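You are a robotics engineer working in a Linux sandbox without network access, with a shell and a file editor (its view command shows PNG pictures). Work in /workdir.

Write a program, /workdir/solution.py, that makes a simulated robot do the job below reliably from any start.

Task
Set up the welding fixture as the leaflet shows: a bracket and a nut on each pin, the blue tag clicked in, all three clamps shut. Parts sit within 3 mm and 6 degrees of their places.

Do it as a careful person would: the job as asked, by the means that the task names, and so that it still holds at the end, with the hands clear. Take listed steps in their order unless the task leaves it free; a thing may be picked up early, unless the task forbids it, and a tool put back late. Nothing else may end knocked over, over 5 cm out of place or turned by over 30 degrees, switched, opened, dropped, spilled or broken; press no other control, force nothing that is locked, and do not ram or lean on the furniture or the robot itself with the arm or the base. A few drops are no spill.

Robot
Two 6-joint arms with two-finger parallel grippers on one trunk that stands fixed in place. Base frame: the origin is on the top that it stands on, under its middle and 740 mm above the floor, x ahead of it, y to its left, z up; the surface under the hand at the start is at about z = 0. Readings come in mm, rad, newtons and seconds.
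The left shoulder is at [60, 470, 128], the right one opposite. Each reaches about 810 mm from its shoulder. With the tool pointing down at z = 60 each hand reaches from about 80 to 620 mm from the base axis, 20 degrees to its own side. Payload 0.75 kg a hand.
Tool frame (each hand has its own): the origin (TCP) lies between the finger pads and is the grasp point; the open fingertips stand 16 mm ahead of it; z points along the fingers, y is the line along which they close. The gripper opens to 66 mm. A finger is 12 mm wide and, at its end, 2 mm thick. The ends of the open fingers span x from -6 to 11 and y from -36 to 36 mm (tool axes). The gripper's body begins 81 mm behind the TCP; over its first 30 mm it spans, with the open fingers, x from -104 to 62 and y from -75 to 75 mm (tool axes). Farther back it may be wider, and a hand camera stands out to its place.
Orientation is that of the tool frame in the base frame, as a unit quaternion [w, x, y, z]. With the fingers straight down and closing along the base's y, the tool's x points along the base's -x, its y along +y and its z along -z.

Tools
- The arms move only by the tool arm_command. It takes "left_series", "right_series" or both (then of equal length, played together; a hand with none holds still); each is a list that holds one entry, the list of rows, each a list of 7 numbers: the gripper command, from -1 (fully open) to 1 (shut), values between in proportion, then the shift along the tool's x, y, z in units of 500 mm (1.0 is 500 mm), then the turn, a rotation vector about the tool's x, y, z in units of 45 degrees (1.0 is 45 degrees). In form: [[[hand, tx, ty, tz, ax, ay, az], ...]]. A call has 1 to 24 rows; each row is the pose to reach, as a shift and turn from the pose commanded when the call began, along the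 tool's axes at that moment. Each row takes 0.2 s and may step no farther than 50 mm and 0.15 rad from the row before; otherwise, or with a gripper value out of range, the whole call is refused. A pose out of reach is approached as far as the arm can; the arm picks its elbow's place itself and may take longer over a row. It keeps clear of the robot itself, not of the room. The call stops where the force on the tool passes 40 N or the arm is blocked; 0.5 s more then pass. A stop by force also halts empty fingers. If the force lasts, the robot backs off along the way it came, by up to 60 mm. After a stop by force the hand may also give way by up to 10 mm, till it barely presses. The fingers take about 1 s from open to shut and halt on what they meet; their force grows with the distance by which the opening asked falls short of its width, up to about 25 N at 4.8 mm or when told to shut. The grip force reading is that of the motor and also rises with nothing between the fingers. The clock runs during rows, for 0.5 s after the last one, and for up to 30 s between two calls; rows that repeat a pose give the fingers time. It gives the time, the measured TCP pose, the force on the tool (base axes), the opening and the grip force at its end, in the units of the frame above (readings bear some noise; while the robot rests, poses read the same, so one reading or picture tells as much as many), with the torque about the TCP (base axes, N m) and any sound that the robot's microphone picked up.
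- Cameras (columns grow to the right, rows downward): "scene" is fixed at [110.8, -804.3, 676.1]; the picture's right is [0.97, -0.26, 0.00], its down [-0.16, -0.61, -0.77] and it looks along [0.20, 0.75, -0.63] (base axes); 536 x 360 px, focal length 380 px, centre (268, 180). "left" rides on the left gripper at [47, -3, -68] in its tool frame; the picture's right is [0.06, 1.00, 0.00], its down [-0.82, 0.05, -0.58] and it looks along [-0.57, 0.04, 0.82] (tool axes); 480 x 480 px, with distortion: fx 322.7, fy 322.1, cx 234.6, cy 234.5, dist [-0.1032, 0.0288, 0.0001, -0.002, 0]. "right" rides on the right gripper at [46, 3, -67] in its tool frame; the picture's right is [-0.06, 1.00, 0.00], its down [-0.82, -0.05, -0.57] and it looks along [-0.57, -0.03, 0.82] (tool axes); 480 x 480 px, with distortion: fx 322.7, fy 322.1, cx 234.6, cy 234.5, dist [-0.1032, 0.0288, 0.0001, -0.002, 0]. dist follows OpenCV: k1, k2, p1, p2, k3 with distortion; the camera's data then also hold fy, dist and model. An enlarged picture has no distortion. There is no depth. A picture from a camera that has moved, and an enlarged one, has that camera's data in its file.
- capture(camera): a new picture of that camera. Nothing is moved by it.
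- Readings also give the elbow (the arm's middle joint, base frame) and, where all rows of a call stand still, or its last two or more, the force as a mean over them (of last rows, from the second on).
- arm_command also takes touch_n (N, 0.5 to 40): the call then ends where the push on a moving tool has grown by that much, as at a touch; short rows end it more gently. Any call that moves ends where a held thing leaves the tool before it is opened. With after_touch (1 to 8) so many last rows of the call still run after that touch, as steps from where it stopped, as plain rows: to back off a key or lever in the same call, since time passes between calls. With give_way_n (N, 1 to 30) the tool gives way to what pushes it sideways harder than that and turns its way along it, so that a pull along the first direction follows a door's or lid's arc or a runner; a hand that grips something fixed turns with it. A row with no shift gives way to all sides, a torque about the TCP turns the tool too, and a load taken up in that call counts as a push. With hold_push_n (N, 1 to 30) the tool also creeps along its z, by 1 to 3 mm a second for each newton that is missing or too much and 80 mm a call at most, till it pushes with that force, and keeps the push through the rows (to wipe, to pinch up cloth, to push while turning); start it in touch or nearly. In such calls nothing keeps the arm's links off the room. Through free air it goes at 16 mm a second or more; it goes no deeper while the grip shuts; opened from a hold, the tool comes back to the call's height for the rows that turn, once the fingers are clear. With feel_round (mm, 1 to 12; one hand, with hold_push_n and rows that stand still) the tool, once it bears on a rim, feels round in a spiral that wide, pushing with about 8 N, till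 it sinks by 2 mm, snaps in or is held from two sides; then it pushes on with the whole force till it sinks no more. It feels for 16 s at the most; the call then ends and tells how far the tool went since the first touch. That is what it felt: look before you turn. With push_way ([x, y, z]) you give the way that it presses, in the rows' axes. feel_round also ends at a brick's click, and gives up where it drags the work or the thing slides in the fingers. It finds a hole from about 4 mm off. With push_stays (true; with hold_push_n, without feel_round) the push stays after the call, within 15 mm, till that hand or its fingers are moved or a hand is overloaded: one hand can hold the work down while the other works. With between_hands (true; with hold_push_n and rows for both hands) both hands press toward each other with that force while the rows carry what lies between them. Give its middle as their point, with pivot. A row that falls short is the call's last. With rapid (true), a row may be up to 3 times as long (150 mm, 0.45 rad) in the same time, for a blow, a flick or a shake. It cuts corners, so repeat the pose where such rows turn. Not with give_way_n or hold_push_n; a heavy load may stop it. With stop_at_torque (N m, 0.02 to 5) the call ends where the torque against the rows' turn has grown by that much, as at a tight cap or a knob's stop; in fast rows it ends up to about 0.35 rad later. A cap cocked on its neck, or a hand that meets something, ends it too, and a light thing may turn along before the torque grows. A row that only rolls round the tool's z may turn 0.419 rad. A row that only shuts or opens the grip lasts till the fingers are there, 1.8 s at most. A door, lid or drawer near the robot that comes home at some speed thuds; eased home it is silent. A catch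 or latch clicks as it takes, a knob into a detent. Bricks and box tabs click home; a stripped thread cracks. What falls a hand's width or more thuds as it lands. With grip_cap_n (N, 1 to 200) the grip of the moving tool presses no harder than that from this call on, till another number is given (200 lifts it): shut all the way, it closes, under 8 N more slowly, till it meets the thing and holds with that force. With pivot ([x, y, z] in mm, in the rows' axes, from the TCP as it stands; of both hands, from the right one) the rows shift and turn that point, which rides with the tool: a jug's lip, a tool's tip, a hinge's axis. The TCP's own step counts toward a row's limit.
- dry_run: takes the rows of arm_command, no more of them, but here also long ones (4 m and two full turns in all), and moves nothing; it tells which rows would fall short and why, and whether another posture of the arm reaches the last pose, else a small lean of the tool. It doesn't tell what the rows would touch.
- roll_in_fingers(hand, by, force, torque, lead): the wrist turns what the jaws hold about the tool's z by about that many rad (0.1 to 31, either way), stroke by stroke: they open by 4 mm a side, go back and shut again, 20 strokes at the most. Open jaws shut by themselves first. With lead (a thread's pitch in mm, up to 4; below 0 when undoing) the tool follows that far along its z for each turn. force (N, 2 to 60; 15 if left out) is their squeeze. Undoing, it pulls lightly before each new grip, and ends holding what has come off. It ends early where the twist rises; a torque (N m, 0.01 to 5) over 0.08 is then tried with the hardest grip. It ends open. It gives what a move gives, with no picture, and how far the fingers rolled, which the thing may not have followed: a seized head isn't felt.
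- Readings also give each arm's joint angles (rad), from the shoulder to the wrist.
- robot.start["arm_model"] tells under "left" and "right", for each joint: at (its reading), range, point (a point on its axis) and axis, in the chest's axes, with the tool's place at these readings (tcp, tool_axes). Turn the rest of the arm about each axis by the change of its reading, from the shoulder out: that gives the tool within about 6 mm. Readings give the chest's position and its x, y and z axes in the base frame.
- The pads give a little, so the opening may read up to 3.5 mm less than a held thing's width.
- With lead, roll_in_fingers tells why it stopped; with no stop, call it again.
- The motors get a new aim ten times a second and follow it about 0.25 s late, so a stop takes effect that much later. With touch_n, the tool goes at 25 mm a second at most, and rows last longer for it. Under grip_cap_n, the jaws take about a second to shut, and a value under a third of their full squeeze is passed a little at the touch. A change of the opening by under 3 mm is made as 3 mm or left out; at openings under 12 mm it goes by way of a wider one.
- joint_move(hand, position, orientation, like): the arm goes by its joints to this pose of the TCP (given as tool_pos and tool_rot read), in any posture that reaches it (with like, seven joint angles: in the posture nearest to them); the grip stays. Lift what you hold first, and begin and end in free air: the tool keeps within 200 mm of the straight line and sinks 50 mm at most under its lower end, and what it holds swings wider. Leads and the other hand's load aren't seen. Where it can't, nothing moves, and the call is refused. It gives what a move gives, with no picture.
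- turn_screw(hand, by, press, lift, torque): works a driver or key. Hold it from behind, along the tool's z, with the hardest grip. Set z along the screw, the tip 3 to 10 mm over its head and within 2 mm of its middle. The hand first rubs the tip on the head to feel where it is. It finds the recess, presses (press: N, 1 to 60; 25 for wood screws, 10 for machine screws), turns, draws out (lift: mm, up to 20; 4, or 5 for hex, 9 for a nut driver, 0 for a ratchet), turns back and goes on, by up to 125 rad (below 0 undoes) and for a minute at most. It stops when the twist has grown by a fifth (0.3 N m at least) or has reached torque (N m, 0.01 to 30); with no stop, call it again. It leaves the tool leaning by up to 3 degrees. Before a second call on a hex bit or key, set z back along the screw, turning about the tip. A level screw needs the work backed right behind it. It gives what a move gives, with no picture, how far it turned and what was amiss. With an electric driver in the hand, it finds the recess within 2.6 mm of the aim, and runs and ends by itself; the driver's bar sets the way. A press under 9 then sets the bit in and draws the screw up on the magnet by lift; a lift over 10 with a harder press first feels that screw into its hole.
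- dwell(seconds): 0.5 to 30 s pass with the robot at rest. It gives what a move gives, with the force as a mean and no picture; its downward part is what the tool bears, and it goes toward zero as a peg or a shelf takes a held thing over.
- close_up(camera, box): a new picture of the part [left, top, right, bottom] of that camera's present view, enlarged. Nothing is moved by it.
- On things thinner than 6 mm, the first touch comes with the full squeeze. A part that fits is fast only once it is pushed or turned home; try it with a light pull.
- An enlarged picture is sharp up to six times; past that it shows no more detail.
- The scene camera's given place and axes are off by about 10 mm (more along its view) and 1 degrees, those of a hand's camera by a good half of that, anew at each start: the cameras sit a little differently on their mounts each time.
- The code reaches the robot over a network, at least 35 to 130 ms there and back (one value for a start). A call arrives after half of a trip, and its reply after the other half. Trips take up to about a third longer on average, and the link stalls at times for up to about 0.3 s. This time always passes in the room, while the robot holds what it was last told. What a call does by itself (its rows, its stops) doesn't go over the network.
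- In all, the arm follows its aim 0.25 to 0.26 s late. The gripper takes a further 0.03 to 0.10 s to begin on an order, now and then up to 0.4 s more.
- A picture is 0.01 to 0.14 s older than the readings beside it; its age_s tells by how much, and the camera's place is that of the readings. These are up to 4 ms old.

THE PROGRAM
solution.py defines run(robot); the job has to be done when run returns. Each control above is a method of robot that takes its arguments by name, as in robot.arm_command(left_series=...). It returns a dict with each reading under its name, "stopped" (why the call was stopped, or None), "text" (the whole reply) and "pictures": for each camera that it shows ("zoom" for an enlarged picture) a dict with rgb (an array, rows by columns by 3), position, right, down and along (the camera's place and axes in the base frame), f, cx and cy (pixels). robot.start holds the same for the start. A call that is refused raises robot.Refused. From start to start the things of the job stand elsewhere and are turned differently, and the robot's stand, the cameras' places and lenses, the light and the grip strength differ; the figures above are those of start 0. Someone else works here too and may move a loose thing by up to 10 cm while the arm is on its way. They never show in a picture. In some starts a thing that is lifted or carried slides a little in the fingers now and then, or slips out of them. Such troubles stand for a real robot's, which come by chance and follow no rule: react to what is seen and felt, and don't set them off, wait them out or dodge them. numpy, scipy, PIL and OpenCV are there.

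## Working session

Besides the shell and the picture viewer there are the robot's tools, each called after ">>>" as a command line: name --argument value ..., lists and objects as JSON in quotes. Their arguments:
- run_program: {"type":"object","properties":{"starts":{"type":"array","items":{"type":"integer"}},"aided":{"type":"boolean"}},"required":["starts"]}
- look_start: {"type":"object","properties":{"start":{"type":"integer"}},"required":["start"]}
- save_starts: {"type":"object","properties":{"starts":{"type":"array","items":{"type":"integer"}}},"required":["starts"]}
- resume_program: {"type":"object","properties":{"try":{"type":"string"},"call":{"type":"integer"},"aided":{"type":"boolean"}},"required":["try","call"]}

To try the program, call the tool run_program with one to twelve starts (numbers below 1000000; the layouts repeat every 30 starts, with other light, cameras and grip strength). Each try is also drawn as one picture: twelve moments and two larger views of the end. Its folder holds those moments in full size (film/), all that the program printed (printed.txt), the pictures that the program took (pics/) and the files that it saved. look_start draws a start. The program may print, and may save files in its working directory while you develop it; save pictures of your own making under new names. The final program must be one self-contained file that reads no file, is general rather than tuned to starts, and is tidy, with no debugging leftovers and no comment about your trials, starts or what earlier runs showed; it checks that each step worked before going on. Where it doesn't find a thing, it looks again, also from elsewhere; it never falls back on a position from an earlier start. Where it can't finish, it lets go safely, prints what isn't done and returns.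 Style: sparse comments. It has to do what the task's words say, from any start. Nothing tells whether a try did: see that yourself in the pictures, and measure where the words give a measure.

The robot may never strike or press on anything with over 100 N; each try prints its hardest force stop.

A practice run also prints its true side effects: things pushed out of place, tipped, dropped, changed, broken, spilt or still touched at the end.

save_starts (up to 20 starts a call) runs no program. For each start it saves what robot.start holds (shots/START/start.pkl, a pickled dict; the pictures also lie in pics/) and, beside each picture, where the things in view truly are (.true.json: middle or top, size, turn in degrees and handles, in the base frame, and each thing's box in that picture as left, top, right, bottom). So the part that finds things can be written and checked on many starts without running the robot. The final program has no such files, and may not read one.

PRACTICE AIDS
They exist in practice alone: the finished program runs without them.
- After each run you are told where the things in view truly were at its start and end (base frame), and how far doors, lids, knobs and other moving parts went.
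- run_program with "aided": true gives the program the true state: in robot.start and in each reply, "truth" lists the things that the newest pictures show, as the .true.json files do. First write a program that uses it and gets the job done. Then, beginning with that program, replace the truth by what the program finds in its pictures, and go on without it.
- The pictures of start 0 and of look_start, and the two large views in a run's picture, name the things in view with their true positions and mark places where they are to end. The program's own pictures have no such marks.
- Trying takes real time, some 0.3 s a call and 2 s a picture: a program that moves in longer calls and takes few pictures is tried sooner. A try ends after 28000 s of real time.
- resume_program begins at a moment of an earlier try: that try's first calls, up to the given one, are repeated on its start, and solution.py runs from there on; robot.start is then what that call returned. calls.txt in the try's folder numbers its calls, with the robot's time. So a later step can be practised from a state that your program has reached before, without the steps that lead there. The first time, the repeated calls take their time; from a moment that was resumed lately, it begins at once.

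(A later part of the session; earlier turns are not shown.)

>>> run_program --starts '[19,20,23,27]'

```text
start 19: the program crashed; ended at 814 s after 431 calls; force stops 0; side effects: none; picture: runs/043_start19/film.png
truly, at the start (base frame, mm): copper electrode middle [229.0, -319.0, 15.0], turned 162.0 degrees; black locating pin middle [250.0, -250.0, 31.0], turned -76.0 degrees; white rest block middle [-26.0, -111.0, 21.0], turned 175.0 degrees; bracket blank middle [140.0, 280.0, 17.0], turned 33.0 degrees; weld nut middle [241.0, -216.0, 24.0], turned -76.0 degrees; copper electrode middle [434.0, -111.0, 15.0], turned -125.0 degrees; black locating pin middle [308.0, -236.0, 31.0], turned -76.0 degrees; white rest block middle [407.0, -330.0, 21.0], turned -27.0 degrees; bracket blank middle [299.0, 312.0, 17.0], turned -87.0 degrees; weld nut middle [300.0, -201.0, 24.0], turned -76.0 degrees; copper electrode middle [529.0, -192.0, 15.0], turned -176.0 degrees; black locating pin middle [367.0, -221.0, 31.0], turned -76.0 degrees; white rest block middle [118.0, -327.0, 21.0], turned 124.0 degrees; bracket blank middle [388.0, 382.0, 17.0], turned -91.0 degrees; weld nut middle [358.0, -186.0, 24.0], turned -76.0 degrees; blue data tag middle [100.0, -93.0, 13.0], turned -166.0 degrees
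truly, at the end (base frame, mm): copper electrode middle [245.0, -49.0, 23.0], turned -168.0 degrees; black locating pin middle [249.0, -251.0, 31.0], turned -85.0 degrees; white rest block middle [-26.0, -111.0, 21.0], turned 175.0 degrees; bracket blank middle [140.0, 280.0, 17.0], turned 33.0 degrees; weld nut middle [241.0, -216.0, 24.0], turned -76.0 degrees; copper electrode middle [245.0, 151.0, 23.0], turned -94.0 degrees; black locating pin middle [308.0, -237.0, 31.0], turned -65.0 degrees; white rest block middle [407.0, -330.0, 21.0], turned -27.0 degrees; bracket blank middle [299.0, 312.0, 17.0], turned -87.0 degrees; weld nut middle [299.0, -202.0, 24.0], turned -76.0 degrees; copper electrode middle [245.0, 51.0, 23.0], turned -107.0 degrees; black locating pin middle [362.0, -300.0, 6.0], turned 101.0 degrees; white rest block middle [118.0, -327.0, 21.0], turned 124.0 degrees; bracket blank middle [388.0, 382.0, 17.0], turned -91.0 degrees; weld nut middle [357.0, -187.0, 24.0], turned -76.0 degrees; blue data tag middle [183.0, 0.0, 21.0], turned -148.0 degrees
124 trouble: the tag is not where it was
146 trouble: DROPPED tag 33
147 trouble: the held thing left the tool
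205 trouble: DROPPED electrode 24
206 trouble: the held thing left the tool
307 trouble: DROPPED pin 42
308 trouble: the held thing left the tool
329 trouble: DROPPED pin 46
330 trouble: the held thing left the tool
390 trouble: not found: pin
391 trouble: SKIP pin
404 trouble: DROPPED pin 33
405 trouble: the held thing left the tool
Traceback (most recent call last):
  File "solution.py", line 7, in run
    go(robot)
    ~~^^^^^^^
  File "/workdir/dev/h.py", line 115, in go
    else: core.run(D.R)
          ~~~~~~~~^^^^^
  File "/workdir/dev/core.py", line 1925, in run
    job.work()
    ~~~~~~~~^^
  File "/workdir/dev/core.py", line 1902, in work
    self.next_step()
    ~~~~~~~~~~~~~~^^
  File "/workdir/dev/core.py", line 1886, in next_step
    self.search(self.last_seen)
    ~~~~~~~~~~~^^^^^^^^^^^^^^^^
  File "/workdir/dev/core.py", line 1220, in search
    views = [self.view_of(target, 330 if turn % 4 < 3 else 270, side)]
             ~~~~~~~~~~~~^^^^^^^^^^^^^^^^^^^^^^^^^^^^^^^^^^^^^^^^^^^^
  File "/workdir/dev/core.py", line 1172, in view_of
    view = self.look_at(arm, np.array(point, float), distance, side, without)
  File "/workdir/dev/core.py", line 1070, in look_at
    self.travel(arm, q)
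    ~~~~~~~~~~~^^^^^^^^
  File "/workdir/dev/core.py", line 1036, in travel
    path = self.route(arm, goal)
  File "/workdir/dev/core.py", line 1011, in route
    return self.sweep(arm, self.detour(start, goal, free))
                           ~~~~~~~~~~~^^^^^^^^^^^^^^^^^^^
  File "/workdir/dev/core.py", line 1021, in detour
    if arm.tool_at(aim)[2, 3] < 360 and arm.tool_at(aim)[2, 2] < -0.4 and free([branch[-1], aim], wanted):
       ^^^
NameError: name 'arm' is not defined. Did you mean: 'Arm'?

start 20: the program crashed; ended at 675 s after 549 calls; force stops 0; side effects: none; picture: runs/043_start20/film.png
truly, at the start (base frame, mm): copper electrode middle [85.0, -286.0, 15.0], turned -123.0 degrees; black locating pin middle [251.0, -251.0, 31.0], turned -88.0 degrees; white rest block middle [284.0, -360.0, 21.0], turned 151.0 degrees; bracket blank middle [110.0, 184.0, 17.0], turned 81.0 degrees; weld nut middle [250.0, -215.0, 24.0], turned -88.0 degrees; copper electrode middle [74.0, -105.0, 15.0], turned 61.0 degrees; black locating pin middle [311.0, -248.0, 31.0], turned -88.0 degrees; white rest block middle [514.0, -276.0, 21.0], turned 7.0 degrees; bracket blank middle [329.0, 344.0, 17.0], turned 93.0 degrees; weld nut middle [310.0, -212.0, 24.0], turned -88.0 degrees; copper electrode middle [474.0, -493.0, 15.0], turned -151.0 degrees; black locating pin middle [371.0, -246.0, 31.0], turned -88.0 degrees; white rest block middle [524.0, -389.0, 21.0], turned -164.0 degrees; bracket blank middle [586.0, 353.0, 17.0], turned 104.0 degrees; weld nut middle [370.0, -210.0, 24.0], turned -88.0 degrees; blue data tag middle [466.0, -204.0, 13.0], turned -36.0 degrees
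truly, at the end (base frame, mm): copper electrode middle [295.0, -1.0, 23.0], turned -168.0 degrees; black locating pin middle [251.0, -251.0, 31.0], turned -88.0 degrees; white rest block middle [284.0, -360.0, 21.0], turned 151.0 degrees; bracket blank middle [110.0, 184.0, 17.0], turned 81.0 degrees; weld nut middle [250.0, -215.0, 24.0], turned -88.0 degrees; copper electrode middle [294.0, 101.0, 23.0], turned -14.0 degrees; black locating pin middle [311.0, -248.0, 31.0], turned -88.0 degrees; white rest block middle [514.0, -276.0, 21.0], turned 7.0 degrees; bracket blank middle [329.0, 344.0, 17.0], turned 93.0 degrees; weld nut middle [310.0, -212.0, 24.0], turned -88.0 degrees; copper electrode middle [295.0, -100.0, 23.0], turned -98.0 degrees; black locating pin middle [371.0, -245.0, 31.0], turned -99.0 degrees; white rest block middle [524.0, -389.0, 21.0], turned -164.0 degrees; bracket blank middle [586.0, 353.0, 17.0], turned 104.0 degrees; weld nut middle [370.0, -210.0, 24.0], turned -88.0 degrees; blue data tag middle [233.0, -50.0, 21.0], turned 10.0 degrees
truly, parts that move: middle red clamp turns from 0 (shut) to 90 (open) degrees: 90 at the start, 90 to 90 on the way, 90 at the end; left red clamp turns from 0 (shut) to 90 (open) degrees: 90 at the start, 90 to 90 on the way, 90 at the end; right red clamp turns from 0 (shut) to 90 (open) degrees: 90 at the start, 90 to 90 on the way, 90 at the end
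154 trouble: DROPPED tag 29
155 trouble: the held thing left the tool
205 trouble: DROPPED electrode 36
206 trouble: the held thing left the tool
493 trouble: DROPPED pin 25
494 trouble: the held thing left the tool
Traceback (most recent call last):
  File "solution.py", line 7, in run
    go(robot)
    ~~^^^^^^^
  File "/workdir/dev/h.py", line 115, in go
    else: core.run(D.R)
          ~~~~~~~~^^^^^
  File "/workdir/dev/core.py", line 1925, in run
    job.work()
    ~~~~~~~~^^
  File "/workdir/dev/core.py", line 1902, in work
    self.next_step()
    ~~~~~~~~~~~~~~^^
  File "/workdir/dev/core.py", line 1886, in next_step
    self.search(self.last_seen)
    ~~~~~~~~~~~^^^^^^^^^^^^^^^^
  File "/workdir/dev/core.py", line 1220, in search
    views = [self.view_of(target, 330 if turn % 4 < 3 else 270, side)]
             ~~~~~~~~~~~~^^^^^^^^^^^^^^^^^^^^^^^^^^^^^^^^^^^^^^^^^^^^
  File "/workdir/dev/core.py", line 1172, in view_of
    view = self.look_at(arm, np.array(point, float), distance, side, without)
  File "/workdir/dev/core.py", line 1070, in look_at
    self.travel(arm, q)
    ~~~~~~~~~~~^^^^^^^^
  File "/workdir/dev/core.py", line 1036, in travel
    path = self.route(arm, goal)
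  File "/workdir/dev/core.py", line 1011, in route
    return self.sweep(arm, self.detour(start, goal, free))
                           ~~~~~~~~~~~^^^^^^^^^^^^^^^^^^^
  File "/workdir/dev/core.py", line 1021, in detour
    if arm.tool_at(aim)[2, 3] < 360 and arm.tool_at(aim)[2, 2] < -0.4 and free([branch[-1], aim], wanted):
       ^^^
NameError: name 'arm' is not defined. Did you mean: 'Arm'?

start 23: the program crashed; ended at 984 s after 689 calls; force stops 0; side effects: none; picture: runs/043_start23/film.png
truly, at the start (base frame, mm): copper electrode middle [172.0, -385.0, 15.0], turned -90.0 degrees; white rest block middle [42.0, -326.0, 21.0], turned -139.0 degrees; bracket blank middle [194.0, 298.0, 17.0], turned 115.0 degrees; copper electrode middle [370.0, -88.0, 15.0], turned 102.0 degrees; black locating pin middle [299.0, -259.0, 31.0], turned -80.0 degrees; white rest block middle [230.0, -526.0, 21.0], turned 85.0 degrees; bracket blank middle [0.0, 186.0, 17.0], turned -139.0 degrees; copper electrode middle [-23.0, -111.0, 15.0], turned 37.0 degrees; white rest block middle [276.0, -338.0, 21.0], turned 10.0 degrees; bracket blank middle [439.0, 355.0, 17.0], turned 44.0 degrees; blue data tag middle [377.0, -359.0, 13.0], turned 71.0 degrees; pin and nut holder middle [296.0, -241.0, 13.0], turned -80.0 degrees; right red clamp middle [354.0, -100.0, 79.0], turned to 90.0 degrees (shut 0.0, open 90.0); left red clamp middle [354.0, 100.0, 79.0], turned to 90.0 degrees (shut 0.0, open 90.0); leaflet middle [525.0, -86.0, 133.0], turned -87.0 degrees
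truly, at the end (base frame, mm): copper electrode middle [195.0, -99.0, 23.0], turned -93.0 degrees; black locating pin middle [239.0, -269.0, 31.0], turned -87.0 degrees; white rest block middle [42.0, -326.0, 21.0], turned -139.0 degrees; bracket blank middle [194.0, 298.0, 17.0], turned 115.0 degrees; weld nut middle [234.0, -234.0, 24.0], turned -80.0 degrees; copper electrode middle [195.0, 99.0, 23.0], turned 15.0 degrees; black locating pin middle [299.0, -259.0, 31.0], turned -91.0 degrees; white rest block middle [230.0, -526.0, 21.0], turned 85.0 degrees; bracket blank middle [0.0, 186.0, 17.0], turned -139.0 degrees; weld nut middle [293.0, -224.0, 24.0], turned -80.0 degrees; copper electrode middle [195.0, -1.0, 23.0], turned -98.0 degrees; black locating pin middle [358.0, -250.0, 31.0], turned -93.0 degrees; white rest block middle [276.0, -338.0, 21.0], turned 10.0 degrees; bracket blank middle [439.0, 355.0, 17.0], turned 44.0 degrees; weld nut middle [352.0, -214.0, 24.0], turned -80.0 degrees; blue data tag middle [133.0, -50.0, 21.0], turned 130.0 degrees
truly, parts that move: right red clamp turns from 0 (shut) to 90 (open) degrees: 90 at the start, 89.9 to 90 on the way, 89.9 at the end; left red clamp turns from 0 (shut) to 90 (open) degrees: 90 at the start, 90 to 90 on the way, 90 at the end; middle red clamp turns from 0 (shut) to 90 (open) degrees: 90 at the start, 90 to 90 on the way, 90 at the end
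156 trouble: DROPPED tag 40
157 trouble: the held thing left the tool
264 trouble: a pose is out of reach
345 trouble: DROPPED electrode 25
346 trouble: the held thing left the tool
528 trouble: DROPPED pin 27
529 trouble: the held thing left the tool
589 trouble: not found: pin
590 trouble: SKIP pin
605 trouble: DROPPED pin 34
606 trouble: the held thing left the tool
656 trouble: not found: pin
657 trouble: SKIP pin
671 trouble: DROPPED pin 24
672 trouble: the held thing left the tool
Traceback (most recent call last):
  File "solution.py", line 7, in run
    go(robot)
    ~~^^^^^^^
  File "/workdir/dev/h.py", line 115, in go
    else: core.run(D.R)
          ~~~~~~~~^^^^^
  File "/workdir/dev/core.py", line 1925, in run
    job.work()
    ~~~~~~~~^^
  File "/workdir/dev/core.py", line 1902, in work
    self.next_step()
    ~~~~~~~~~~~~~~^^
  File "/workdir/dev/core.py", line 1886, in next_step
    self.search(self.last_seen)
    ~~~~~~~~~~~^^^^^^^^^^^^^^^^
  File "/workdir/dev/core.py", line 1220, in search
    views = [self.view_of(target, 330 if turn % 4 < 3 else 270, side)]
             ~~~~~~~~~~~~^^^^^^^^^^^^^^^^^^^^^^^^^^^^^^^^^^^^^^^^^^^^
  File "/workdir/dev/core.py", line 1172, in view_of
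    view = self.look_at(arm, np.array(point, float), distance, side, without)
  File "/workdir/dev/core.py", line 1070, in look_at
    self.travel(arm, q)
    ~~~~~~~~~~~^^^^^^^^
  File "/workdir/dev/core.py", line 1036, in travel
    path = self.route(arm, goal)
  File "/workdir/dev/core.py", line 1011, in route
    return self.sweep(arm, self.detour(start, goal, free))
                           ~~~~~~~~~~~^^^^^^^^^^^^^^^^^^^
  File "/workdir/dev/core.py", line 1021, in detour
    if arm.tool_at(aim)[2, 3] < 360 and arm.tool_at(aim)[2, 2] < -0.4 and free([branch[-1], aim], wanted):
       ^^^
NameError: name 'arm' is not defined. Did you mean: 'Arm'?

start 27: the program ran to its end; ended at 996 s after 846 calls; force stops 11, the hardest at 52 N; side effects: fix electrode2 is still touched; picture: runs/043_start27/film.png
truly, at the start (base frame, mm): copper electrode middle [497.0, -169.0, 15.0], turned -23.0 degrees; black locating pin middle [210.0, -275.0, 31.0], turned -106.0 degrees; white rest block middle [450.0, -333.0, 21.0], turned -4.0 degrees; bracket blank middle [107.0, 247.0, 17.0], turned 123.0 degrees; copper electrode middle [126.0, -161.0, 15.0], turned 119.0 degrees; white rest block middle [219.0, -522.0, 21.0], turned -106.0 degrees; bracket blank middle [332.0, 325.0, 17.0], turned -65.0 degrees; copper electrode middle [59.0, -260.0, 15.0], turned -59.0 degrees; white rest block middle [403.0, -467.0, 21.0], turned 47.0 degrees; bracket blank middle [510.0, 292.0, 17.0], turned 166.0 degrees; blue data tag middle [504.0, 84.0, 13.0], turned -132.0 degrees; pin and nut holder middle [273.0, -274.0, 13.0], turned -106.0 degrees; right red clamp middle [454.0, -100.0, 79.0], turned to 90.0 degrees (shut 0.0, open 90.0); middle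 red clamp middle [454.0, 0.0, 79.0], turned to 90.0 degrees (shut 0.0, open 90.0); left red clamp middle [454.0, 100.0, 79.0], turned to 90.0 degrees (shut 0.0, open 90.0); leaflet middle [643.0, 11.0, 133.0], turned -91.0 degrees
truly, at the end (base frame, mm): copper electrode middle [295.0, 101.0, 23.0], turned -9.0 degrees; black locating pin middle [211.0, -274.0, 31.0], turned -106.0 degrees; white rest block middle [452.0, -331.0, 21.0], turned -4.0 degrees; bracket blank middle [107.0, 247.0, 17.0], turned 123.0 degrees; copper electrode middle [113.0, -176.0, 15.0], turned 119.0 degrees; white rest block middle [220.0, -522.0, 21.0], turned -106.0 degrees; bracket blank middle [332.0, 325.0, 17.0], turned -65.0 degrees; copper electrode middle [446.0, -332.0, 49.0], turned -152.0 degrees; white rest block middle [406.0, -468.0, 21.0], turned 46.0 degrees; bracket blank middle [510.0, 292.0, 17.0], turned 166.0 degrees; blue data tag middle [511.0, 108.0, 12.0], turned -49.0 degrees; pin and nut holder middle [274.0, -273.0, 13.0], turned -106.0 degrees; right red clamp middle [454.0, -100.0, 79.0], turned to 90.0 degrees (shut 0.0, open 90.0); middle red clamp middle [454.0, 0.0, 79.0], turned to 90.0 degrees (shut 0.0, open 90.0); leaflet middle [643.0, 11.0, 133.0], turned -91.0 degrees; left red clamp middle [454.0, 100.0, 79.0], turned to 89.9 degrees (shut 0.0, open 90.0)
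truly, parts that move: right red clamp turns from 0 (shut) to 90 (open) degrees: 90 at the start, 90 to 90 on the way, 90 at the end; middle red clamp turns from 0 (shut) to 90 (open) degrees: 90 at the start, 90 to 90 on the way, 90 at the end; left red clamp turns from 0 (shut) to 90 (open) degrees: 90 at the start, 89.9 to 90 on the way, 89.9 at the end
is not where it was
213 trouble: the tag is not where it was
216 trouble: SKIP tag
230 trouble: DROPPED electrode 30
231 trouble: the held thing left the tool
323 trouble: the electrode is not where it was
340 trouble: the electrode is not where it was
356 trouble: the electrode is not where it was
359 trouble: SKIP electrode
365 trouble: stopped in row 5 (right hand): the force on the tool passed its limit at 49 N (the readings are from after the stop); the commanded pose is now the measured one
375 trouble: stopped in row 5 (right hand): the force on the tool passed its limit at 50 N (the readings are from after the stop); the commanded pose is now the measured one
385 trouble: stopped in row 5 (right hand): the force on the tool passed its limit at 50 N (the readings are from after the stop); the commanded pose is now the measured one
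389 trouble: SKIP pin
395 trouble: the pin is not where it was
456 trouble: not found: pin
457 trouble: SKIP pin
465 trouble: stopped in row 3 (right hand): the force on the tool passed its limit at 40 N (the readings are from after the stop); the commanded pose is now the measured one
473 trouble: stopped in row 5 (right hand): the force on the tool passed its limit at 42 N (the readings are from after the stop); the commanded pose is now the measured one
485 trouble: stopped in row 3 (right hand): the force on the tool passed its limit at 44 N (the readings are from after the stop); the commanded pose is now the measured one
488 trouble: SKIP block
580 trouble: stopped in row 11 (right hand): the force on the tool passed its limit at 52 N (the readings are from after the stop); the commanded pose is now the measured one
685 trouble: stopped in row 10 (right hand): the force on the tool passed its limit at 52 N (the readings are from after the stop); the commanded pose is now the measured one
808 trouble: stopped in row 11 (right hand): the force on the tool passed its limit at 48 N (the readings are from after the stop); the commanded pose is now the measured one
811 trouble: SKIP block
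820 trouble: stopped in row 3 (right hand): the force on the tool passed its limit at 48 N (the readings are from after the stop); the commanded pose is now the measured one
832 trouble: stopped in row 3 (right hand): the force on the tool passed its limit at 47 N (the readings are from after the stop); the commanded pose is now the measured one
843 trouble: the block is not where it was
846 trouble: SKIP block
846 The fixture is set up.
```

```bash
cd /workdir/runs; grep -v ckpt 043_start27/trace.txt | awk '$1>=116 && $1<=375' | cut -c1-130 | grep -v "search . \['"
```

```text
162 #16 search l []
166 stock 0.4 0.86
166 move tag left False 1.48 17
170 #17 take tag l [0.0 0.0 0.0 0.0 0.0 0.0] 0 0.00 0.00 x3.3
175 #18 take tag l [-0.6 0.1 -0.3 0.0 0.0 -0.0] 98 0.63 1.00 x1.0
179 #19 take tag l [0.0 0.0 0.0 0.0 0.0 0.0] 0 0.00 0.00 x3.2
183 #20 take tag l [1.5 -0.7 -0.4 0.0 -0.0 -0.0] 98 0.53 1.00 x1.0
186   land [2.1 -0.6 1.8] [2.4 -1.1 3.2]
187   land [0.8 -0.4 -1.3] [0.4 -0.2 2.6]
188   grip tag [0.8 -0.0 -1.3 -0.4 0.2 0.2] 26.0
192 trouble: DROPPED tag 40
193 trouble: the held thing left the tool
200 #21 search l []
200 move tag left True 0.93 17
203 #22 take tag l [-0.5 -0.3 -0.4 -0.0 -0.0 -0.0] 60 0.27 1.00 x3.0
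203 trouble: the tag is not where it was
210 #23 search l []
210 move tag left True 0.88 17
213 #24 take tag l [-0.7 -0.4 0.4 -0.0 -0.0 -0.0] 63 0.27 1.00 x3.1
213 trouble: the tag is not where it was
216 trouble: SKIP tag
216 move electrode right True 0.45 17
220 #25 take electrode r [0.6 0.7 0.5 0.0 0.0 -0.0] 222 0.94 0.78 x2.3
223 #26 take electrode r [-0.2 0.2 0.1 -0.0 0.0 -0.0] 227 0.94 0.84 x2.5
224   land [0.1 1.5 1.5] [0.4 1.1 4.0]
225   land [-1.0 -1.1 -0.7] [-0.3 0.0 3.3]
226   grip electrode [-1.6 0.1 -0.2 0.0 0.2 0.2] 28.8
230 trouble: DROPPED electrode 30
231 trouble: the held thing left the tool
239 #27 search r []
239 move electrode right True 0.44 17
242 #28 take electrode r [1.2 -0.1 0.8 -0.0 -0.0 -0.0] 222 0.93 0.75 x2.3
245 #29 take electrode r [-0.2 0.2 0.2 -0.0 -0.0 -0.0] 226 0.95 0.88 x2.4
246   land [-0.2 0.4 -0.1] [1.3 0.8 3.2]
247   grip electrode [0.1 -0.4 -0.2 -0.0 -0.2 0.2] 29.0
252 #30 load electrode r [0.2 0.2 0.1 -0.1 -0.0 0.0] 228 0.82 1.00 x1.7
252 #31 under  r [-0.1 0.6 0.0 -0.0 -0.0 -0.0] 75 1.00 None x1.7
253   land [-1.2 -1.2 -4.8] [-4.0 -9.8 -1.1]
254   land [-0.8 1.7 -0.3] [1.6 2.8 1.7]
257 #32 load electrode r [-0.5 0.0 -1.2 -0.0 0.1 0.0] 228 0.80 1.00 x2.0
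257 #33 under  r [-0.1 0.2 0.0 -0.0 -0.0 -0.0] 50 1.00 None x2.0
257   over [-0.8 1.2 15.5]
258   press 5 [0.0 0.0] [-0.1 0.4 -4.0] [-1.0 -2.5 1.1]
259   down [0.0 0.7 0.5] [0.7 3.4 6.8]
267 #34 take electrode r [0.4 0.3 0.5 0.0 -0.0 -0.0] 181 0.87 1.00 x3.0
267   proud 0.6616248317469728
267 move electrode right True 0.07 0
270 #35 take electrode r [1.0 0.4 0.4 0.0 -0.0 -0.0] 220 0.88 0.74 x2.6
273 #36 take electrode r [-0.0 0.1 0.1 0.0 0.0 -0.0] 220 0.95 0.77 x2.7
274   land [0.1 -0.3 1.0] [-0.7 0.7 4.5]
275   grip electrode [-0.3 0.1 1.0 0.1 0.1 0.1] 29.5
279 #37 load electrode r [0.1 0.1 -0.2 -0.0 0.2 -0.0] 220 0.95 1.00 x2.1
279 #38 under  r [-0.1 0.5 0.0 -0.0 -0.0 -0.0] 57 1.00 None x2.1
280   land [0.1 0.2 -0.8] [0.5 1.1 2.1]
282 #39 load electrode r [-0.2 -0.1 -0.3 -0.0 0.0 0.0] 220 0.92 1.00 x2.3
282 #40 under  r [0.2 0.4 0.0 -0.0 0.0 -0.0] 41 1.00 None x2.3
282   over [-0.2 -0.5 15.9]
283   press 5 [0.0 0.0] [0.3 -0.7 -5.0] [0.2 1.6 2.2]
284   down [0.5 -0.1 0.4] [-0.4 -0.0 9.7]
289 #41 take electrode r [0.1 -0.7 0.3 -0.0 0.0 0.0] 179 0.86 0.97 x3.4
289   proud 0.7532357003177067
293   press 4 [-1.8 0.0 3.8] [-4.3 -5.5 15.7] []
294   press 7 [-0.5 1.1 -1.1] [-1.8 -2.1 15.8] []
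295   press 10 [-0.4 1.0 -1.2] [-1.4 -1.7 20.3] []
296   press 13 [-0.4 1.1 -1.2] [-3.7 -6.4 22.1] []
297   press 16 [-0.4 1.2 -1.3] [-4.9 -7.7 29.2] []
298   press 19 [-0.3 1.4 -1.2] [-6.6 -10.5 35.2] []
303   press 4 [-0.9 -1.0 3.7] [-5.7 -8.6 15.1] []
304   press 7 [0.4 0.5 -1.0] [-2.6 -4.3 15.7] []
305   press 10 [0.4 0.6 -1.1] [-0.9 -2.8 19.5] []
306   press 13 [0.6 0.9 -1.1] [-3.8 -6.2 24.7] []
307   press 16 [0.9 1.0 -1.3] [-4.8 -7.9 27.0] []
308   press 19 [1.0 1.3 -1.3] [-6.0 -9.4 32.2] []
309   press 22 [0.9 1.2 -1.4] [-6.3 -10.7 36.1] []
314   press 4 [-0.0 1.6 -1.1] [1.3 1.2 11.7] []
315   press 7 [-0.0 1.3 -1.2] [1.8 0.6 18.5] []
316   press 10 [-0.0 1.4 -1.3] [-1.1 -2.8 21.7] []
317   press 13 [0.1 1.4 -1.4] [-2.3 -5.0 26.4] []
318   press 16 [0.0 1.2 -1.5] [-3.0 -4.9 29.9] []
319   press 19 [0.1 1.2 -1.6] [-4.0 -7.6 34.5] []
320 move electrode right True 0.07 0
323 #42 take electrode r [-0.4 -0.5 0.0 0.0 -0.0 0.0] 193 0.26 0.43 x2.6
323 trouble: the electrode is not where it was
337 #45 search r []
337 move electrode right True 0.07 0
340 #46 take electrode r [1.2 0.3 -0.4 0.0 -0.0 0.0] 197 0.33 0.38 x2.6
340 trouble: the electrode is not where it was
353 #49 search r []
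353 move electrode right True 0.07 0
356 #50 take electrode r [0.9 0.4 0.2 -0.0 -0.0 0.0] 197 0.46 0.35 x2.6
356 trouble: the electrode is not where it was
359 trouble: SKIP electrode
359 move pin right True 0.74 17
362 #51 take holder r [1.0 -0.7 -0.7 -0.0 0.0 0.0] 86 0.80 1.00 x1.0
364 #52 take pin r [-0.3 0.6 0.3 -0.0 0.0 -0.0] 133 0.67 0.94 x3.4
365 trouble: stopped in row 5 (right hand): the force on the tool passed its limit at 49 N (the readings are from after the stop);
368 move pin right True 0.74 17
372 #53 take holder r [0.5 -0.4 -0.1 0.0 -0.0 -0.0] 101 0.82 1.00 x1.0
374 #54 take pin r [-1.2 0.4 0.6 -0.0 0.0 -0.0] 133 0.86 0.91 x3.4
375 trouble: stopped in row 5 (right hand): the force on the tool passed its limit at 50 N (the readings are from after the stop);
```

```bash
cd /workdir/src; wc -l *; cat a_geometry.py b_shapes.py
```

```text
  131 a_geometry.py
  294 b_shapes.py
  306 c_vision.py
  209 d_arm.py
  200 e_cell.py
  117 f_search.py
  127 g_plan.py
  544 h_job.py
 1928 total
"""Sets up the welding fixture: tag, electrodes, pins, rest blocks, brackets, nuts, clamps.

Lengths are in mm, angles in rad, poses are 4 x 4 matrices. The working frame lies on the
table under the plate's middle pocket, with x toward the clamps and z up.
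"""
import collections
import copy
import functools
import itertools
import math
import re

import cv2
import numpy as np
from scipy.spatial import ConvexHull
from scipy.spatial.transform import Rotation


class Failed(Exception):
    """A step did not work."""


# ---------------------------------------------------------------- poses

def shift(x=0.0, y=0.0, z=0.0):
    return np.array([[1, 0, 0, x], [0, 1, 0, y], [0, 0, 1, z], [0, 0, 0, 1.0]])


def rx(a):
    c, s = math.cos(a), math.sin(a)
    return np.array([[1, 0, 0, 0], [0, c, -s, 0], [0, s, c, 0], [0, 0, 0, 1]])


def ry(a):
    c, s = math.cos(a), math.sin(a)
    return np.array([[c, 0, s, 0], [0, 1, 0, 0], [-s, 0, c, 0], [0, 0, 0, 1]])


def rz(a):
    c, s = math.cos(a), math.sin(a)
    return np.array([[c, -s, 0, 0], [s, c, 0, 0], [0, 0, 1, 0], [0, 0, 0, 1]])


def inv(pose):
    out = np.eye(4)
    out[:3, :3] = pose[:3, :3].T
    out[:3, 3] = -out[:3, :3] @ pose[:3, 3]
    return out


def rotation(pose):
    return shift(*-pose[:3, 3]) @ pose


def from_vector(v):
    out = shift(*v[:3])
    out[:3, :3] = cv2.Rodrigues(np.array(v[3:], float))[0]
    return out


def to_vector(pose):
    return np.r_[pose[:3, 3], Rotation.from_matrix(pose[:3, :3]).as_rotvec()]


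def apply(pose, points):
    return np.asarray(points) @ pose[:3, :3].T + pose[:3, 3]


def norm(v):
    return np.linalg.norm(v, axis=-1)


def apart(a, b):
    return norm(a[:2, 3] - b[:2, 3])


def heading(pose):
    return math.atan2(pose[1, 0], pose[0, 0])


def pointing_down(yaw=0.0, pitch=0.0, roll=0.0):
    """Tool axes; a positive pitch swings the fingers toward the heading yaw."""
    return rz(yaw) @ ry(-pitch) @ rx(roll) @ np.diag([-1.0, 1, -1, 1])


# ---------------------------------------------------------------- arm kinematics, from the shoulder

ELBOW, FOREARM, HAND = np.array([59.55, 0, 300]), 300.0, 199.7
UPPER_ARM, ELBOW_BEND = norm(ELBOW), math.atan2(ELBOW[0], ELBOW[2])
LOWEST = np.array([-2.9, -1.7, 0.50, -2.9, 0.30, -2.95])
HIGHEST = np.array([2.9, 1.18, 3.02, 2.9, 2.14, 2.95])
MASSES = ((0, 0.79, (20.7, 0, 226)), (1, 0.73, (187, 0, 0)), (2, 0.115, (47, 0, 10)), (3, 0.84, (108, 0, 18)))


def links(q):
    upper = rz(q[0]) @ ry(q[1])
    fore = upper @ shift(*ELBOW) @ ry(q[2] - math.pi / 2)
    wrist = fore @ rx(q[3]) @ shift(FOREARM) @ ry(q[4])
    return upper, fore, wrist, wrist @ rx(q[5])


def forward(q):
    return links(q)[3] @ shift(HAND) @ ry(math.pi / 2)


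def inverse(pose):
    wrist = pose[:3, 3] - HAND * pose[:3, 2]
    out = math.hypot(wrist[0], wrist[1])
    span = math.hypot(out, wrist[2])
    if not 20 < span < UPPER_ARM + FOREARM:
        return None
    at_shoulder = math.acos((UPPER_ARM ** 2 + span ** 2 - FOREARM ** 2) / (2 * UPPER_ARM * span))
    at_elbow = math.acos((UPPER_ARM ** 2 + FOREARM ** 2 - span ** 2) / (2 * UPPER_ARM * FOREARM))
    q = [math.atan2(wrist[1], wrist[0]), math.atan2(out, wrist[2]) - at_shoulder - ELBOW_BEND,
         math.pi - at_elbow + ELBOW_BEND]
    w = (rz(q[0]) @ ry(q[1] + q[2] - math.pi / 2)).T @ pose @ ry(-math.pi / 2)
    return np.array(q + [math.atan2(w[1, 0], -w[2, 0]), math.acos(np.clip(w[0, 0], -1, 1)),
                         math.atan2(w[0, 1], w[0, 2])])


def weight_torques(q):
    """Torque of the arm's own weight (N m) at the shoulder and the elbow."""
    frames = links(q)
    outward = np.array([math.cos(q[0]), math.sin(q[0]), 0])
    torques = np.zeros(6)
    for link, mass, centre in MASSES:
        for joint in (1, 2)[:link + 1]:
            torques[joint] += 0.00981 * mass * (apply(frames[link], centre) - frames[joint - 1][:3, 3]) @ outward
    return torques


# ---------------------------------------------------------------- shapes

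ROOMY = 20.0


def box(x0, x1, y0, y1, z0, z1):
    return list(itertools.product((x0, x1), (y0, y1), (z0, z1)))


def ring(radius, z, x=0.0, y=0.0, sides=48):
    a = np.linspace(0, 2 * math.pi, sides + 1)
    return np.c_[x + radius * np.cos(a), y + radius * np.sin(a), np.full(sides + 1, z)]


def drum(radius, z0, z1, top_radius=None, sides=16):
    return np.r_[ring(radius, z0, sides=sides), ring(top_radius or radius, z1, sides=sides)]


def puck(radius, height):
    return np.r_[drum(radius, 1, height - 1), drum(radius - 1, 0, height)]


def frame(x0, x1, y0, y1, z):
    return [(x0, y0, z), (x1, y0, z), (x1, y1, z), (x0, y1, z), (x0, y0, z)]


def sample_line(line, step):
    line = np.array(line, float)
    along = np.r_[0, np.cumsum(norm(np.diff(line, axis=0)))]
    count = max(1, round(along[-1] / step))
    at = (np.arange(count) + 0.5) * along[-1] / count
    i = np.searchsorted(along, at) - 1
    tangents = (line[i + 1] - line[i]) / (along[i + 1] - along[i])[:, None]
    return line[i] + tangents * (at - along[i])[:, None], tangents


class Shape:
    """Convex pieces, and the edges that a camera sees of them.

    rims are edges of recesses, seen well only from across; barrels (r0, z0, r1, z1) add outlines.
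    """

    def __init__(self, pieces, lines=(), rims=(), barrels=(), step=2.0, slack=0.25):
        self.pieces = [np.array(piece, float) for piece in pieces]
        self.hulls = [ConvexHull(piece) for piece in self.pieces]
        planes = [np.unique(hull.equations.round(4) + 0.0, axis=0) for hull in self.hulls]
        self.planes = np.concatenate(planes)
        self.starts = np.cumsum([0] + [len(p) for p in planes[:-1]])
        corners = np.concatenate(self.pieces)
        self.low, self.high = corners.min(0), corners.max(0)
        self.centre, self.radius = (self.low + self.high) / 2, norm(self.high - self.low) / 2
        self.box = np.array(list(itertools.product(*zip(self.low, self.high))))
        self.barrels, self.step, self.slack = barrels, step, slack
        self.lines = [sample_line(line, step) for line in lines]
        self.rims = [sample_line(rim, step / 2) for rim in rims]

    def cloud(self, step):
        """Points on the surface, closer together along its sharp edges."""
        faces, creases = [], []
        for hull in self.hulls:
            for corners, normal, neighbours in zip(hull.points[hull.simplices], hull.equations[:, :3], hull.neighbors):
                n = math.ceil(2 * norm(corners - np.roll(corners, 1, 0)).max() / step)
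                mix = np.array([(i, j, n - i - j) for i in range(n + 1) for j in range(n + 1 - i)])
                sharp = ((mix == 0) & (hull.equations[neighbours, :3] @ normal < 0.8)).any(1)
                faces.append(mix @ corners / n)
                creases.append(faces[-1][sharp])
        corners = np.concatenate([hull.points[hull.vertices] for hull in self.hulls])
        return np.r_[thin_out(corners, step / 4), thin_out(np.concatenate(creases), step / 2), thin_out(np.concatenate(faces), step)]

    def edges(self, eye):
        parts = list(self.lines)
        for points, tangents in self.rims:
            sight = eye - points
            across = (np.cross([0, 0, 1], tangents) * sight).sum(1) > 0.08 * norm(sight)
            parts.append((points[across], tangents[across]))
        for r0, z0, r1, z1 in self.barrels:
            grazing = (r0 + (r1 - r0) * (eye[2] - z0) / (z1 - z0)) / norm(eye[:2])
            for side in (-1, 1) if abs(grazing) < 0.7 else ():
                turn = rz(math.atan2(eye[1], eye[0]) + side * math.acos(grazing))
                parts.append(sample_line(apply(turn, [(r0, 0, z0), (r1, 0, z1)]), self.step))
        return [np.concatenate(column) for column in zip(*parts)]


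def thin_out(points, step):
    return points[np.unique(np.round(points / step), axis=0, return_index=True)[1]]


class Thing:
    """A shape at a pose; depth is how far it has to rise to come free, stock are the parts that stand in it."""

    def __init__(self, shape, pose, kind=None):
        self.shape, self.pose, self.kind = shape, pose, kind
        self.depth, self.stock = 0.0, []

    def move(self, pose):
        for part in self.stock:
            part.pose = pose @ inv(self.pose) @ part.pose
        self.pose = pose

    @property
    def lying(self):
        return self.pose[2, 2] < 0.9

    @property
    def corners(self):
        return apply(self.pose, np.concatenate(self.shape.pieces))

    def gap(self, points, needed=0.0):
        """Least room that the points have beyond what they need, never overstated and ROOMY at most."""
        shape, local = self.shape, apply(inv(self.pose), points)
        needed = np.broadcast_to(needed, len(local))
        near = np.maximum(shape.low - local, local - shape.high).max(1) < needed + ROOMY
        if not near.any():
            return ROOMY
        over = local[near] @ shape.planes[:, :3].T + shape.planes[:, 3]
        return min(ROOMY, (np.maximum.reduceat(over, shape.starts, axis=1).min(1) - needed[near]).min())

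    def hides(self, points, eye, grown=0.0):
        """Whether the line of sight to each point passes through this thing."""
        shape, back = self.shape, inv(self.pose)
        local, eye = apply(back, points), apply(back, eye)
        sight = local - eye
        nearest = np.clip(sight @ (shape.centre - eye) / (sight ** 2).sum(1), 0, 1)
        near = norm(eye + sight * nearest[:, None] - shape.centre) < shape.radius + 2 * abs(grown)
        out = np.zeros(len(local), bool)
        if near.any():
            a = local[near] @ shape.planes[:, :3].T + shape.planes[:, 3] - grown
            b = shape.planes[:, :3] @ eye + shape.planes[:, 3] - grown
            cross = a / np.where(a == b, 1, a - b)
            enter = np.maximum.reduceat(np.where(a > 0, np.where(b > 0, 2, cross), 0), shape.starts, axis=1)
            leave = np.minimum.reduceat(np.where((a <= 0) & (b > 0), cross, 1), shape.starts, axis=1)
            out[near] = (enter < leave).any(1)
        return out


def gaps(things, points, needed=0.0):
    """The gap of each thing; only points that are low enough, and things near those, are looked at."""
    needed = np.broadcast_to(needed, len(points))
    order = np.argsort(points[:, 2] - needed)
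    points, needed = points[order], needed[order]
    low = np.minimum.accumulate(points - needed[:, None]) - ROOMY
    high = np.maximum.accumulate(points + needed[:, None]) + ROOMY
    poses = np.reshape([thing.pose for thing in things], (-1, 4, 4))
    boxes = np.reshape([thing.shape.box for thing in things], (-1, 8, 3))
    boxes = boxes @ poses[:, :3, :3].transpose(0, 2, 1) + poses[:, None, :3, 3]
    counts = np.searchsorted(points[:, 2] - needed - ROOMY, boxes[:, :, 2].max(1))
    near = (counts > 0) & ((low[counts - 1] < boxes.max(1)) & (high[counts - 1] > boxes.min(1))).all(1)
    return np.array([thing.gap(points[:count], needed[:count]) if close else ROOMY
                     for thing, count, close in zip(things, counts, near)])


def bracket_shape():
    # Along each wall: x, y of its outer face and its height; the hole is the origin.
    walls = (((-94.5, 23, 23), (-89, 25.5, 27), (-84.5, 28.5, 26.5), (-65.5, 29, 27), (-58, 26, 24), (-54.5, 28.5, 18.5),
              (-33, 28.5, 18.5), (-26, 26, 17.5), (-15.5, 32.5, 27.5), (-11, 33, 33), (0.5, 33, 33.5), (15, 33, 21.5),
              (23, 27.5, 22), (33, 24.5, 20.5), (40, 25, 22.5), (45.5, 30.5, 24.5), (61, 29.5, 24.5), (68, 29, 15.5)),
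             ((-95, -20, 21.5), (-92, -24.5, 26.5), (-83, -27.5, 26), (-63, -27, 26.5), (-54.5, -26, 22),
              (-48.5, -22.5, 18), (-40.5, -19, 18.5), (-30.5, -20, 18.5), (-22.5, -22.5, 19), (-14, -31.5, 27),
              (1, -33, 27), (19.5, -32.5, 26.5), (25.5, -31, 26), (36.5, -12.5, 7.5), (68, 7, 4)))
    pieces, lines = [], [[(-97.5, -16.5, 2), (-97.5, 19, 2)], [(69, 9, 2), (68, 27.5, 2)]]
    for wall, inward in zip(walls, (-2, 2)):
        lines.append(np.array(wall) + (0, inward / 2, 0))
        for ends in zip(wall, wall[1:]):
            pieces.append([(x, y + dy, z) for x, y, top in ends for dy in (0, inward) for z in (0, top)])
    for cuts in ((-97, -88, -62, -40), (-40, -28), (-28, -15, 14, 28), (28, 36), (36, 45, 68)):
        pieces.append([(x, np.interp(x, *np.array(wall).T[:2]), z) for x in cuts for wall in walls for z in (0, 2)])
    return Shape(pieces, lines + [ring(4.8, 2)] * 3, slack=0.6)


def block_shape():
    long, wide, high = 39.25, 11.9, 29.3
    ear = ((30.8, high), (30.8, 35.3), (34.3, 41.8), (long, 41.8), (long, 0))
    pieces, lines = [box(-long, long, -wide, wide, 0, high)], [frame(-long, long, -wide, wide, 0)]
    for side in (-1, 1):
        pieces.append([(side * x, y, z) for x, z in ear for y in (-wide, wide)])
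        lines += [[(side * x, -wide, z), (side * x, wide, z)] for x, z in ear[:4]]
        lines += [[(0, y, high)] + [(side * x, y, z) for x, z in ear] for y in (-wide, wide)]
    return Shape(pieces, lines, slack=0.35)


def finger_shape(side):
    sections = ((16, -2.3, 8, 2), (0, -7, 12.5, 9), (-45, -25, 26, 25), (-72, -20, 24, 25))
    rings = [box(x0, x1, 0, side * thick, z, z) for z, x0, x1, thick in sections]
    return Shape([a + b for a, b in zip(rings, rings[1:])])


STATIONS = (-100.0, 0.0, 100.0)
TOP, TAG_PLACE, SLOT_X = 18.0, (-62.0, -50.0), 74.9
PIVOT_X, PIVOT_Z = 132.0, 66.0
HOLDER_TOP, HOLDER_ROW = 20.0, (-60, 0, 60)

PLATE = Shape([box(-85, 155, -160, 160, 0, TOP)], [frame(-85, 155, -160, 160, TOP)],
              [ring(12.8, TOP, *TAG_PLACE)] + [ring(15.8, TOP, 0, y) for y in STATIONS]
              + [frame(SLOT_X - 12.6, SLOT_X + 12.6, y - 40.2, y + 40.2, TOP) for y in STATIONS], step=6)
CLAMP_FOOT = Shape([box(-17, 17, -22, 22, TOP, TOP + 3), box(-12, 12, -11, 11, TOP, 74)])
# About the pivot, as it stands when open: arm, pad, bolt and stem, and the handle.
LEVER_ARM = Shape([box(-5, 5, -5, 5, 0, 67), apply(shift(z=58) @ ry(math.pi / 2), drum(7, -24.5, -15.5)),
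                   box(-16, 11, -3, 3, 55, 61), box(0, 25, -4, 4, -4, 4)])
HANDLE = Shape([box(25, 77, -9, 9, -6.5, 6.5)])
LEVER = Shape(LEVER_ARM.pieces + HANDLE.pieces, [frame(26, 76, -8.5, 8.5, z) for z in (-6, 6)], slack=0.8)
LEAFLET = Shape([[(x, y, z) for x, z in ((0, 0), (193, 0), (193, 265)) for y in (-210, 210)]],
                [[(0, -210, 2), (191, -210, 265), (191, 210, 265), (0, 210, 2), (0, -210, 2)]], step=8)
MAST = Shape([drum(50, 0, 120), drum(28, 120, 900)])
MAST_ZONE = Shape([drum(50, 0, 900), box(-400, 0, -50, 50, 0, 900)])
WALLS = Shape([box(-400, 800, 660, 700, 0, 900)]), Shape([box(780, 820, -900, 700, 0, 900)])
CLUTTER = Shape([box(-900, 900, -900, 900, 0, 36)])
ARM_FOOT = Shape([drum(108, 0, 30), drum(72, 30, 160)])
ARM_ZONE = Shape([drum(108, 0, 170), drum(108, 170, 215, 70)])
HOLDER = Shape([box(-34, 34, -85, 85, 0, HOLDER_TOP)],
               [frame(-34, 34, -85, 85, HOLDER_TOP), frame(-34, 34, -85, 85, 0)], step=4)
TAG = Shape([puck(12, 25)], [ring(12, 1.2), ring(12, 23.8)], barrels=[(12, 1.2, 12, 23.8)], step=1.5)
ELECTRODE = Shape([puck(15, 30)], [ring(15, 1), ring(15, 29)] + [ring(r, z) for r in (7.4, 14) for z in (0, 30)],
                  barrels=[(15, 1, 15, 29)], step=1.5)
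PIN = Shape([drum(6, 0, 29), drum(4.4, 29, 47), drum(4.4, 47, 53, 2)], [ring(6, 0.7), ring(6, 29), ring(2, 53)],
            [ring(4.4, 47)], [(6, 1, 6, 29), (4.4, 29, 4.4, 47), (4.4, 47, 2, 53)], step=1)
NUT = Shape([drum(9.8, 0, 8, sides=6)], [ring(9.8, 8, sides=6), ring(5.4, 8), ring(9.8, 0, sides=6)], step=1)
BLOCK = block_shape()
BRACKET = bracket_shape()


class Grasp:
    """The tool's pose on a part, the part's width between the fingers, and whether they hold it squarely.

    With a drop, the part sits that much higher than the pose has it, and falls the last of its way.
    """

    def __init__(self, pose, width, cost=0.0, firm=True, drop=0.0):
        self.pose, self.width, self.cost, self.firm, self.drop = pose, width, cost, firm, drop


def grasps(holds, width, lean, rolls=(0,), yaws=(0,), cost=0.0):
    """Grasps that close along y; a hold is x, y, and the heights of the fingertips and of the part's top there."""
    found = []
    for (x, y, low, top), pitch, roll, yaw in itertools.product(holds, LEANS, rolls, yaws):
        if abs(pitch) <= lean:
            depth = (top - low) / 2
            middle = shift(x, y, low + depth * math.cos(pitch) + 5 * abs(math.sin(pitch)))
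            pose = middle @ pointing_down(yaw, pitch, roll) @ shift(-3, 0, depth - 16)
            found.append(Grasp(pose, width + 12 * abs(roll), cost + abs(x - holds[0][0]) / 100 + abs(roll),
                               not roll and width > 5))
    return found


def cross_grasps(z, width, depth):
    """Grasps on a round part that lies on its side, with the fingertips depth beyond its axis."""
    return [Grasp(shift(z=z) @ pointing_down(0, side * math.pi / 2 + pitch) @ shift(-3, 0, depth - 16 - 5 * abs(pitch)), width)
            for side in (-1, 1) for pitch in LEANS[:9]]


class Kind:
    """A sort of part: its look, the turn after which it repeats (0 if round), and its grasps.

    The awkward grasps serve only to fetch it from a tight place, the ones across to turn it round
    where it has fallen over. A reversible part is the same upside down.
    """

    def __init__(self, name, shape, colour, period, plain=(), awkward=(), across=(), reversible=False):
        self.name, self.shape, self.colour, self.period = name, shape, colour, period
        self.grasps, self.awkward, self.across = plain, awkward, across
        self.width = (shape.high - shape.low)[:2].min()
        self.play = 0.06 if name == "bracket" else 0.01
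        self.cloud = shape.cloud(12)
        self.rests = [np.eye(4), shift(z=shape.high[0]) @ ry(math.pi / 2)][:1 + bool(across)]
        self.flips = [np.eye(4), shift(z=shape.high[2]) @ rx(math.pi)][:1 + reversible]


LEANS = (0, 0.15, -0.15, 0.3, -0.3, 0.42, -0.42, 0.5, -0.5, 0.62, -0.62, 0.8, -0.8)
ROLLS = (0, 0.15, -0.15, 0.3, -0.3, 0.45, -0.45)
BLOCK_HOLDS = [(x, 0, 14, 29.5) for x in (0, -6, 6, -12, 12)]
BRACKET_HOLDS = [(-34, 2, 7, 18), (-40, 2, 8, 18), (-50, 2, 8, 18)]
BRACKET_WALLS = [(-3, 32, 12, 33), (4, -32, 10, 27), (-42, 27.5, 7, 18.5), (-72, -26, 10, 26), (-74, 28, 10, 26)]
KINDS = {kind.name: kind for kind in (
    Kind("tag", TAG, "blue", 0, grasps([(0, 0, 13.5, 25)], 24, 0.8), grasps([(0, 0, 13.5, 25)], 24, 0.8, ROLLS),
         cross_grasps(12.5, 24, 8), True),
    Kind("electrode", ELECTRODE, "copper", 0, grasps([(0, 0, 14, 30)], 30, 0.8), grasps([(0, 0, 14, 30)], 30, 0.8, ROLLS),
         cross_grasps(15, 30, 8), True),
    Kind("pin", PIN, "any", 0, grasps([(0, 0, 32, 46)], 8.8, 0.8) + grasps([(0, 0, 36, 38)], 8.8, 0.8, cost=0.5),
         (), cross_grasps(18, 12, 4.5)),
    Kind("block", BLOCK, "white", math.pi, grasps(BLOCK_HOLDS, 24, 0.8), grasps(BLOCK_HOLDS, 24, 0.5, ROLLS)),
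    Kind("bracket", BRACKET, "any", 2 * math.pi, grasps(BRACKET_HOLDS, 57, 0.42, yaws=(0, math.pi)),
         grasps(BRACKET_WALLS, 4, 0.5, yaws=(0, math.pi))),
    Kind("nut", NUT, "any", math.pi / 3, grasps([(0, 0, 1.8, 8)], 17, 0.45)),
    Kind("holder", HOLDER, "any", math.pi),
    Kind("button", TAG, "blue", 0, grasps([(0, 0, 26, 26)], 0, 0.45)),
    Kind("handle", HANDLE, "red", 2 * math.pi))}

FINGERS = {side: finger_shape(side) for side in (-1, 1)}
FINGER_CLOUDS = {side: finger.cloud(11) for side, finger in FINGERS.items()}
HOUSING = [(x, y, z) for x, z in ((-110, -117), (-68, -133), (-60, -108), (-98, -91)) for y in (-23, 23)]
BACK_PLATE = box(-19, 19, -75, 75, -98, -90) + box(-31, 31, -24, 24, -98, -90)
BODY_CLOUD = Shape([box(-18, 18, -75, 75, -90, -72), BACK_PLATE, box(-38, 14, -23, 23, -130, -83),
                    drum(38, -215, -130), box(-66, -38, -14, 14, -128, -106), HOUSING,
                    box(18, 58, -9, 9, -90, -69)]).cloud(16)
```

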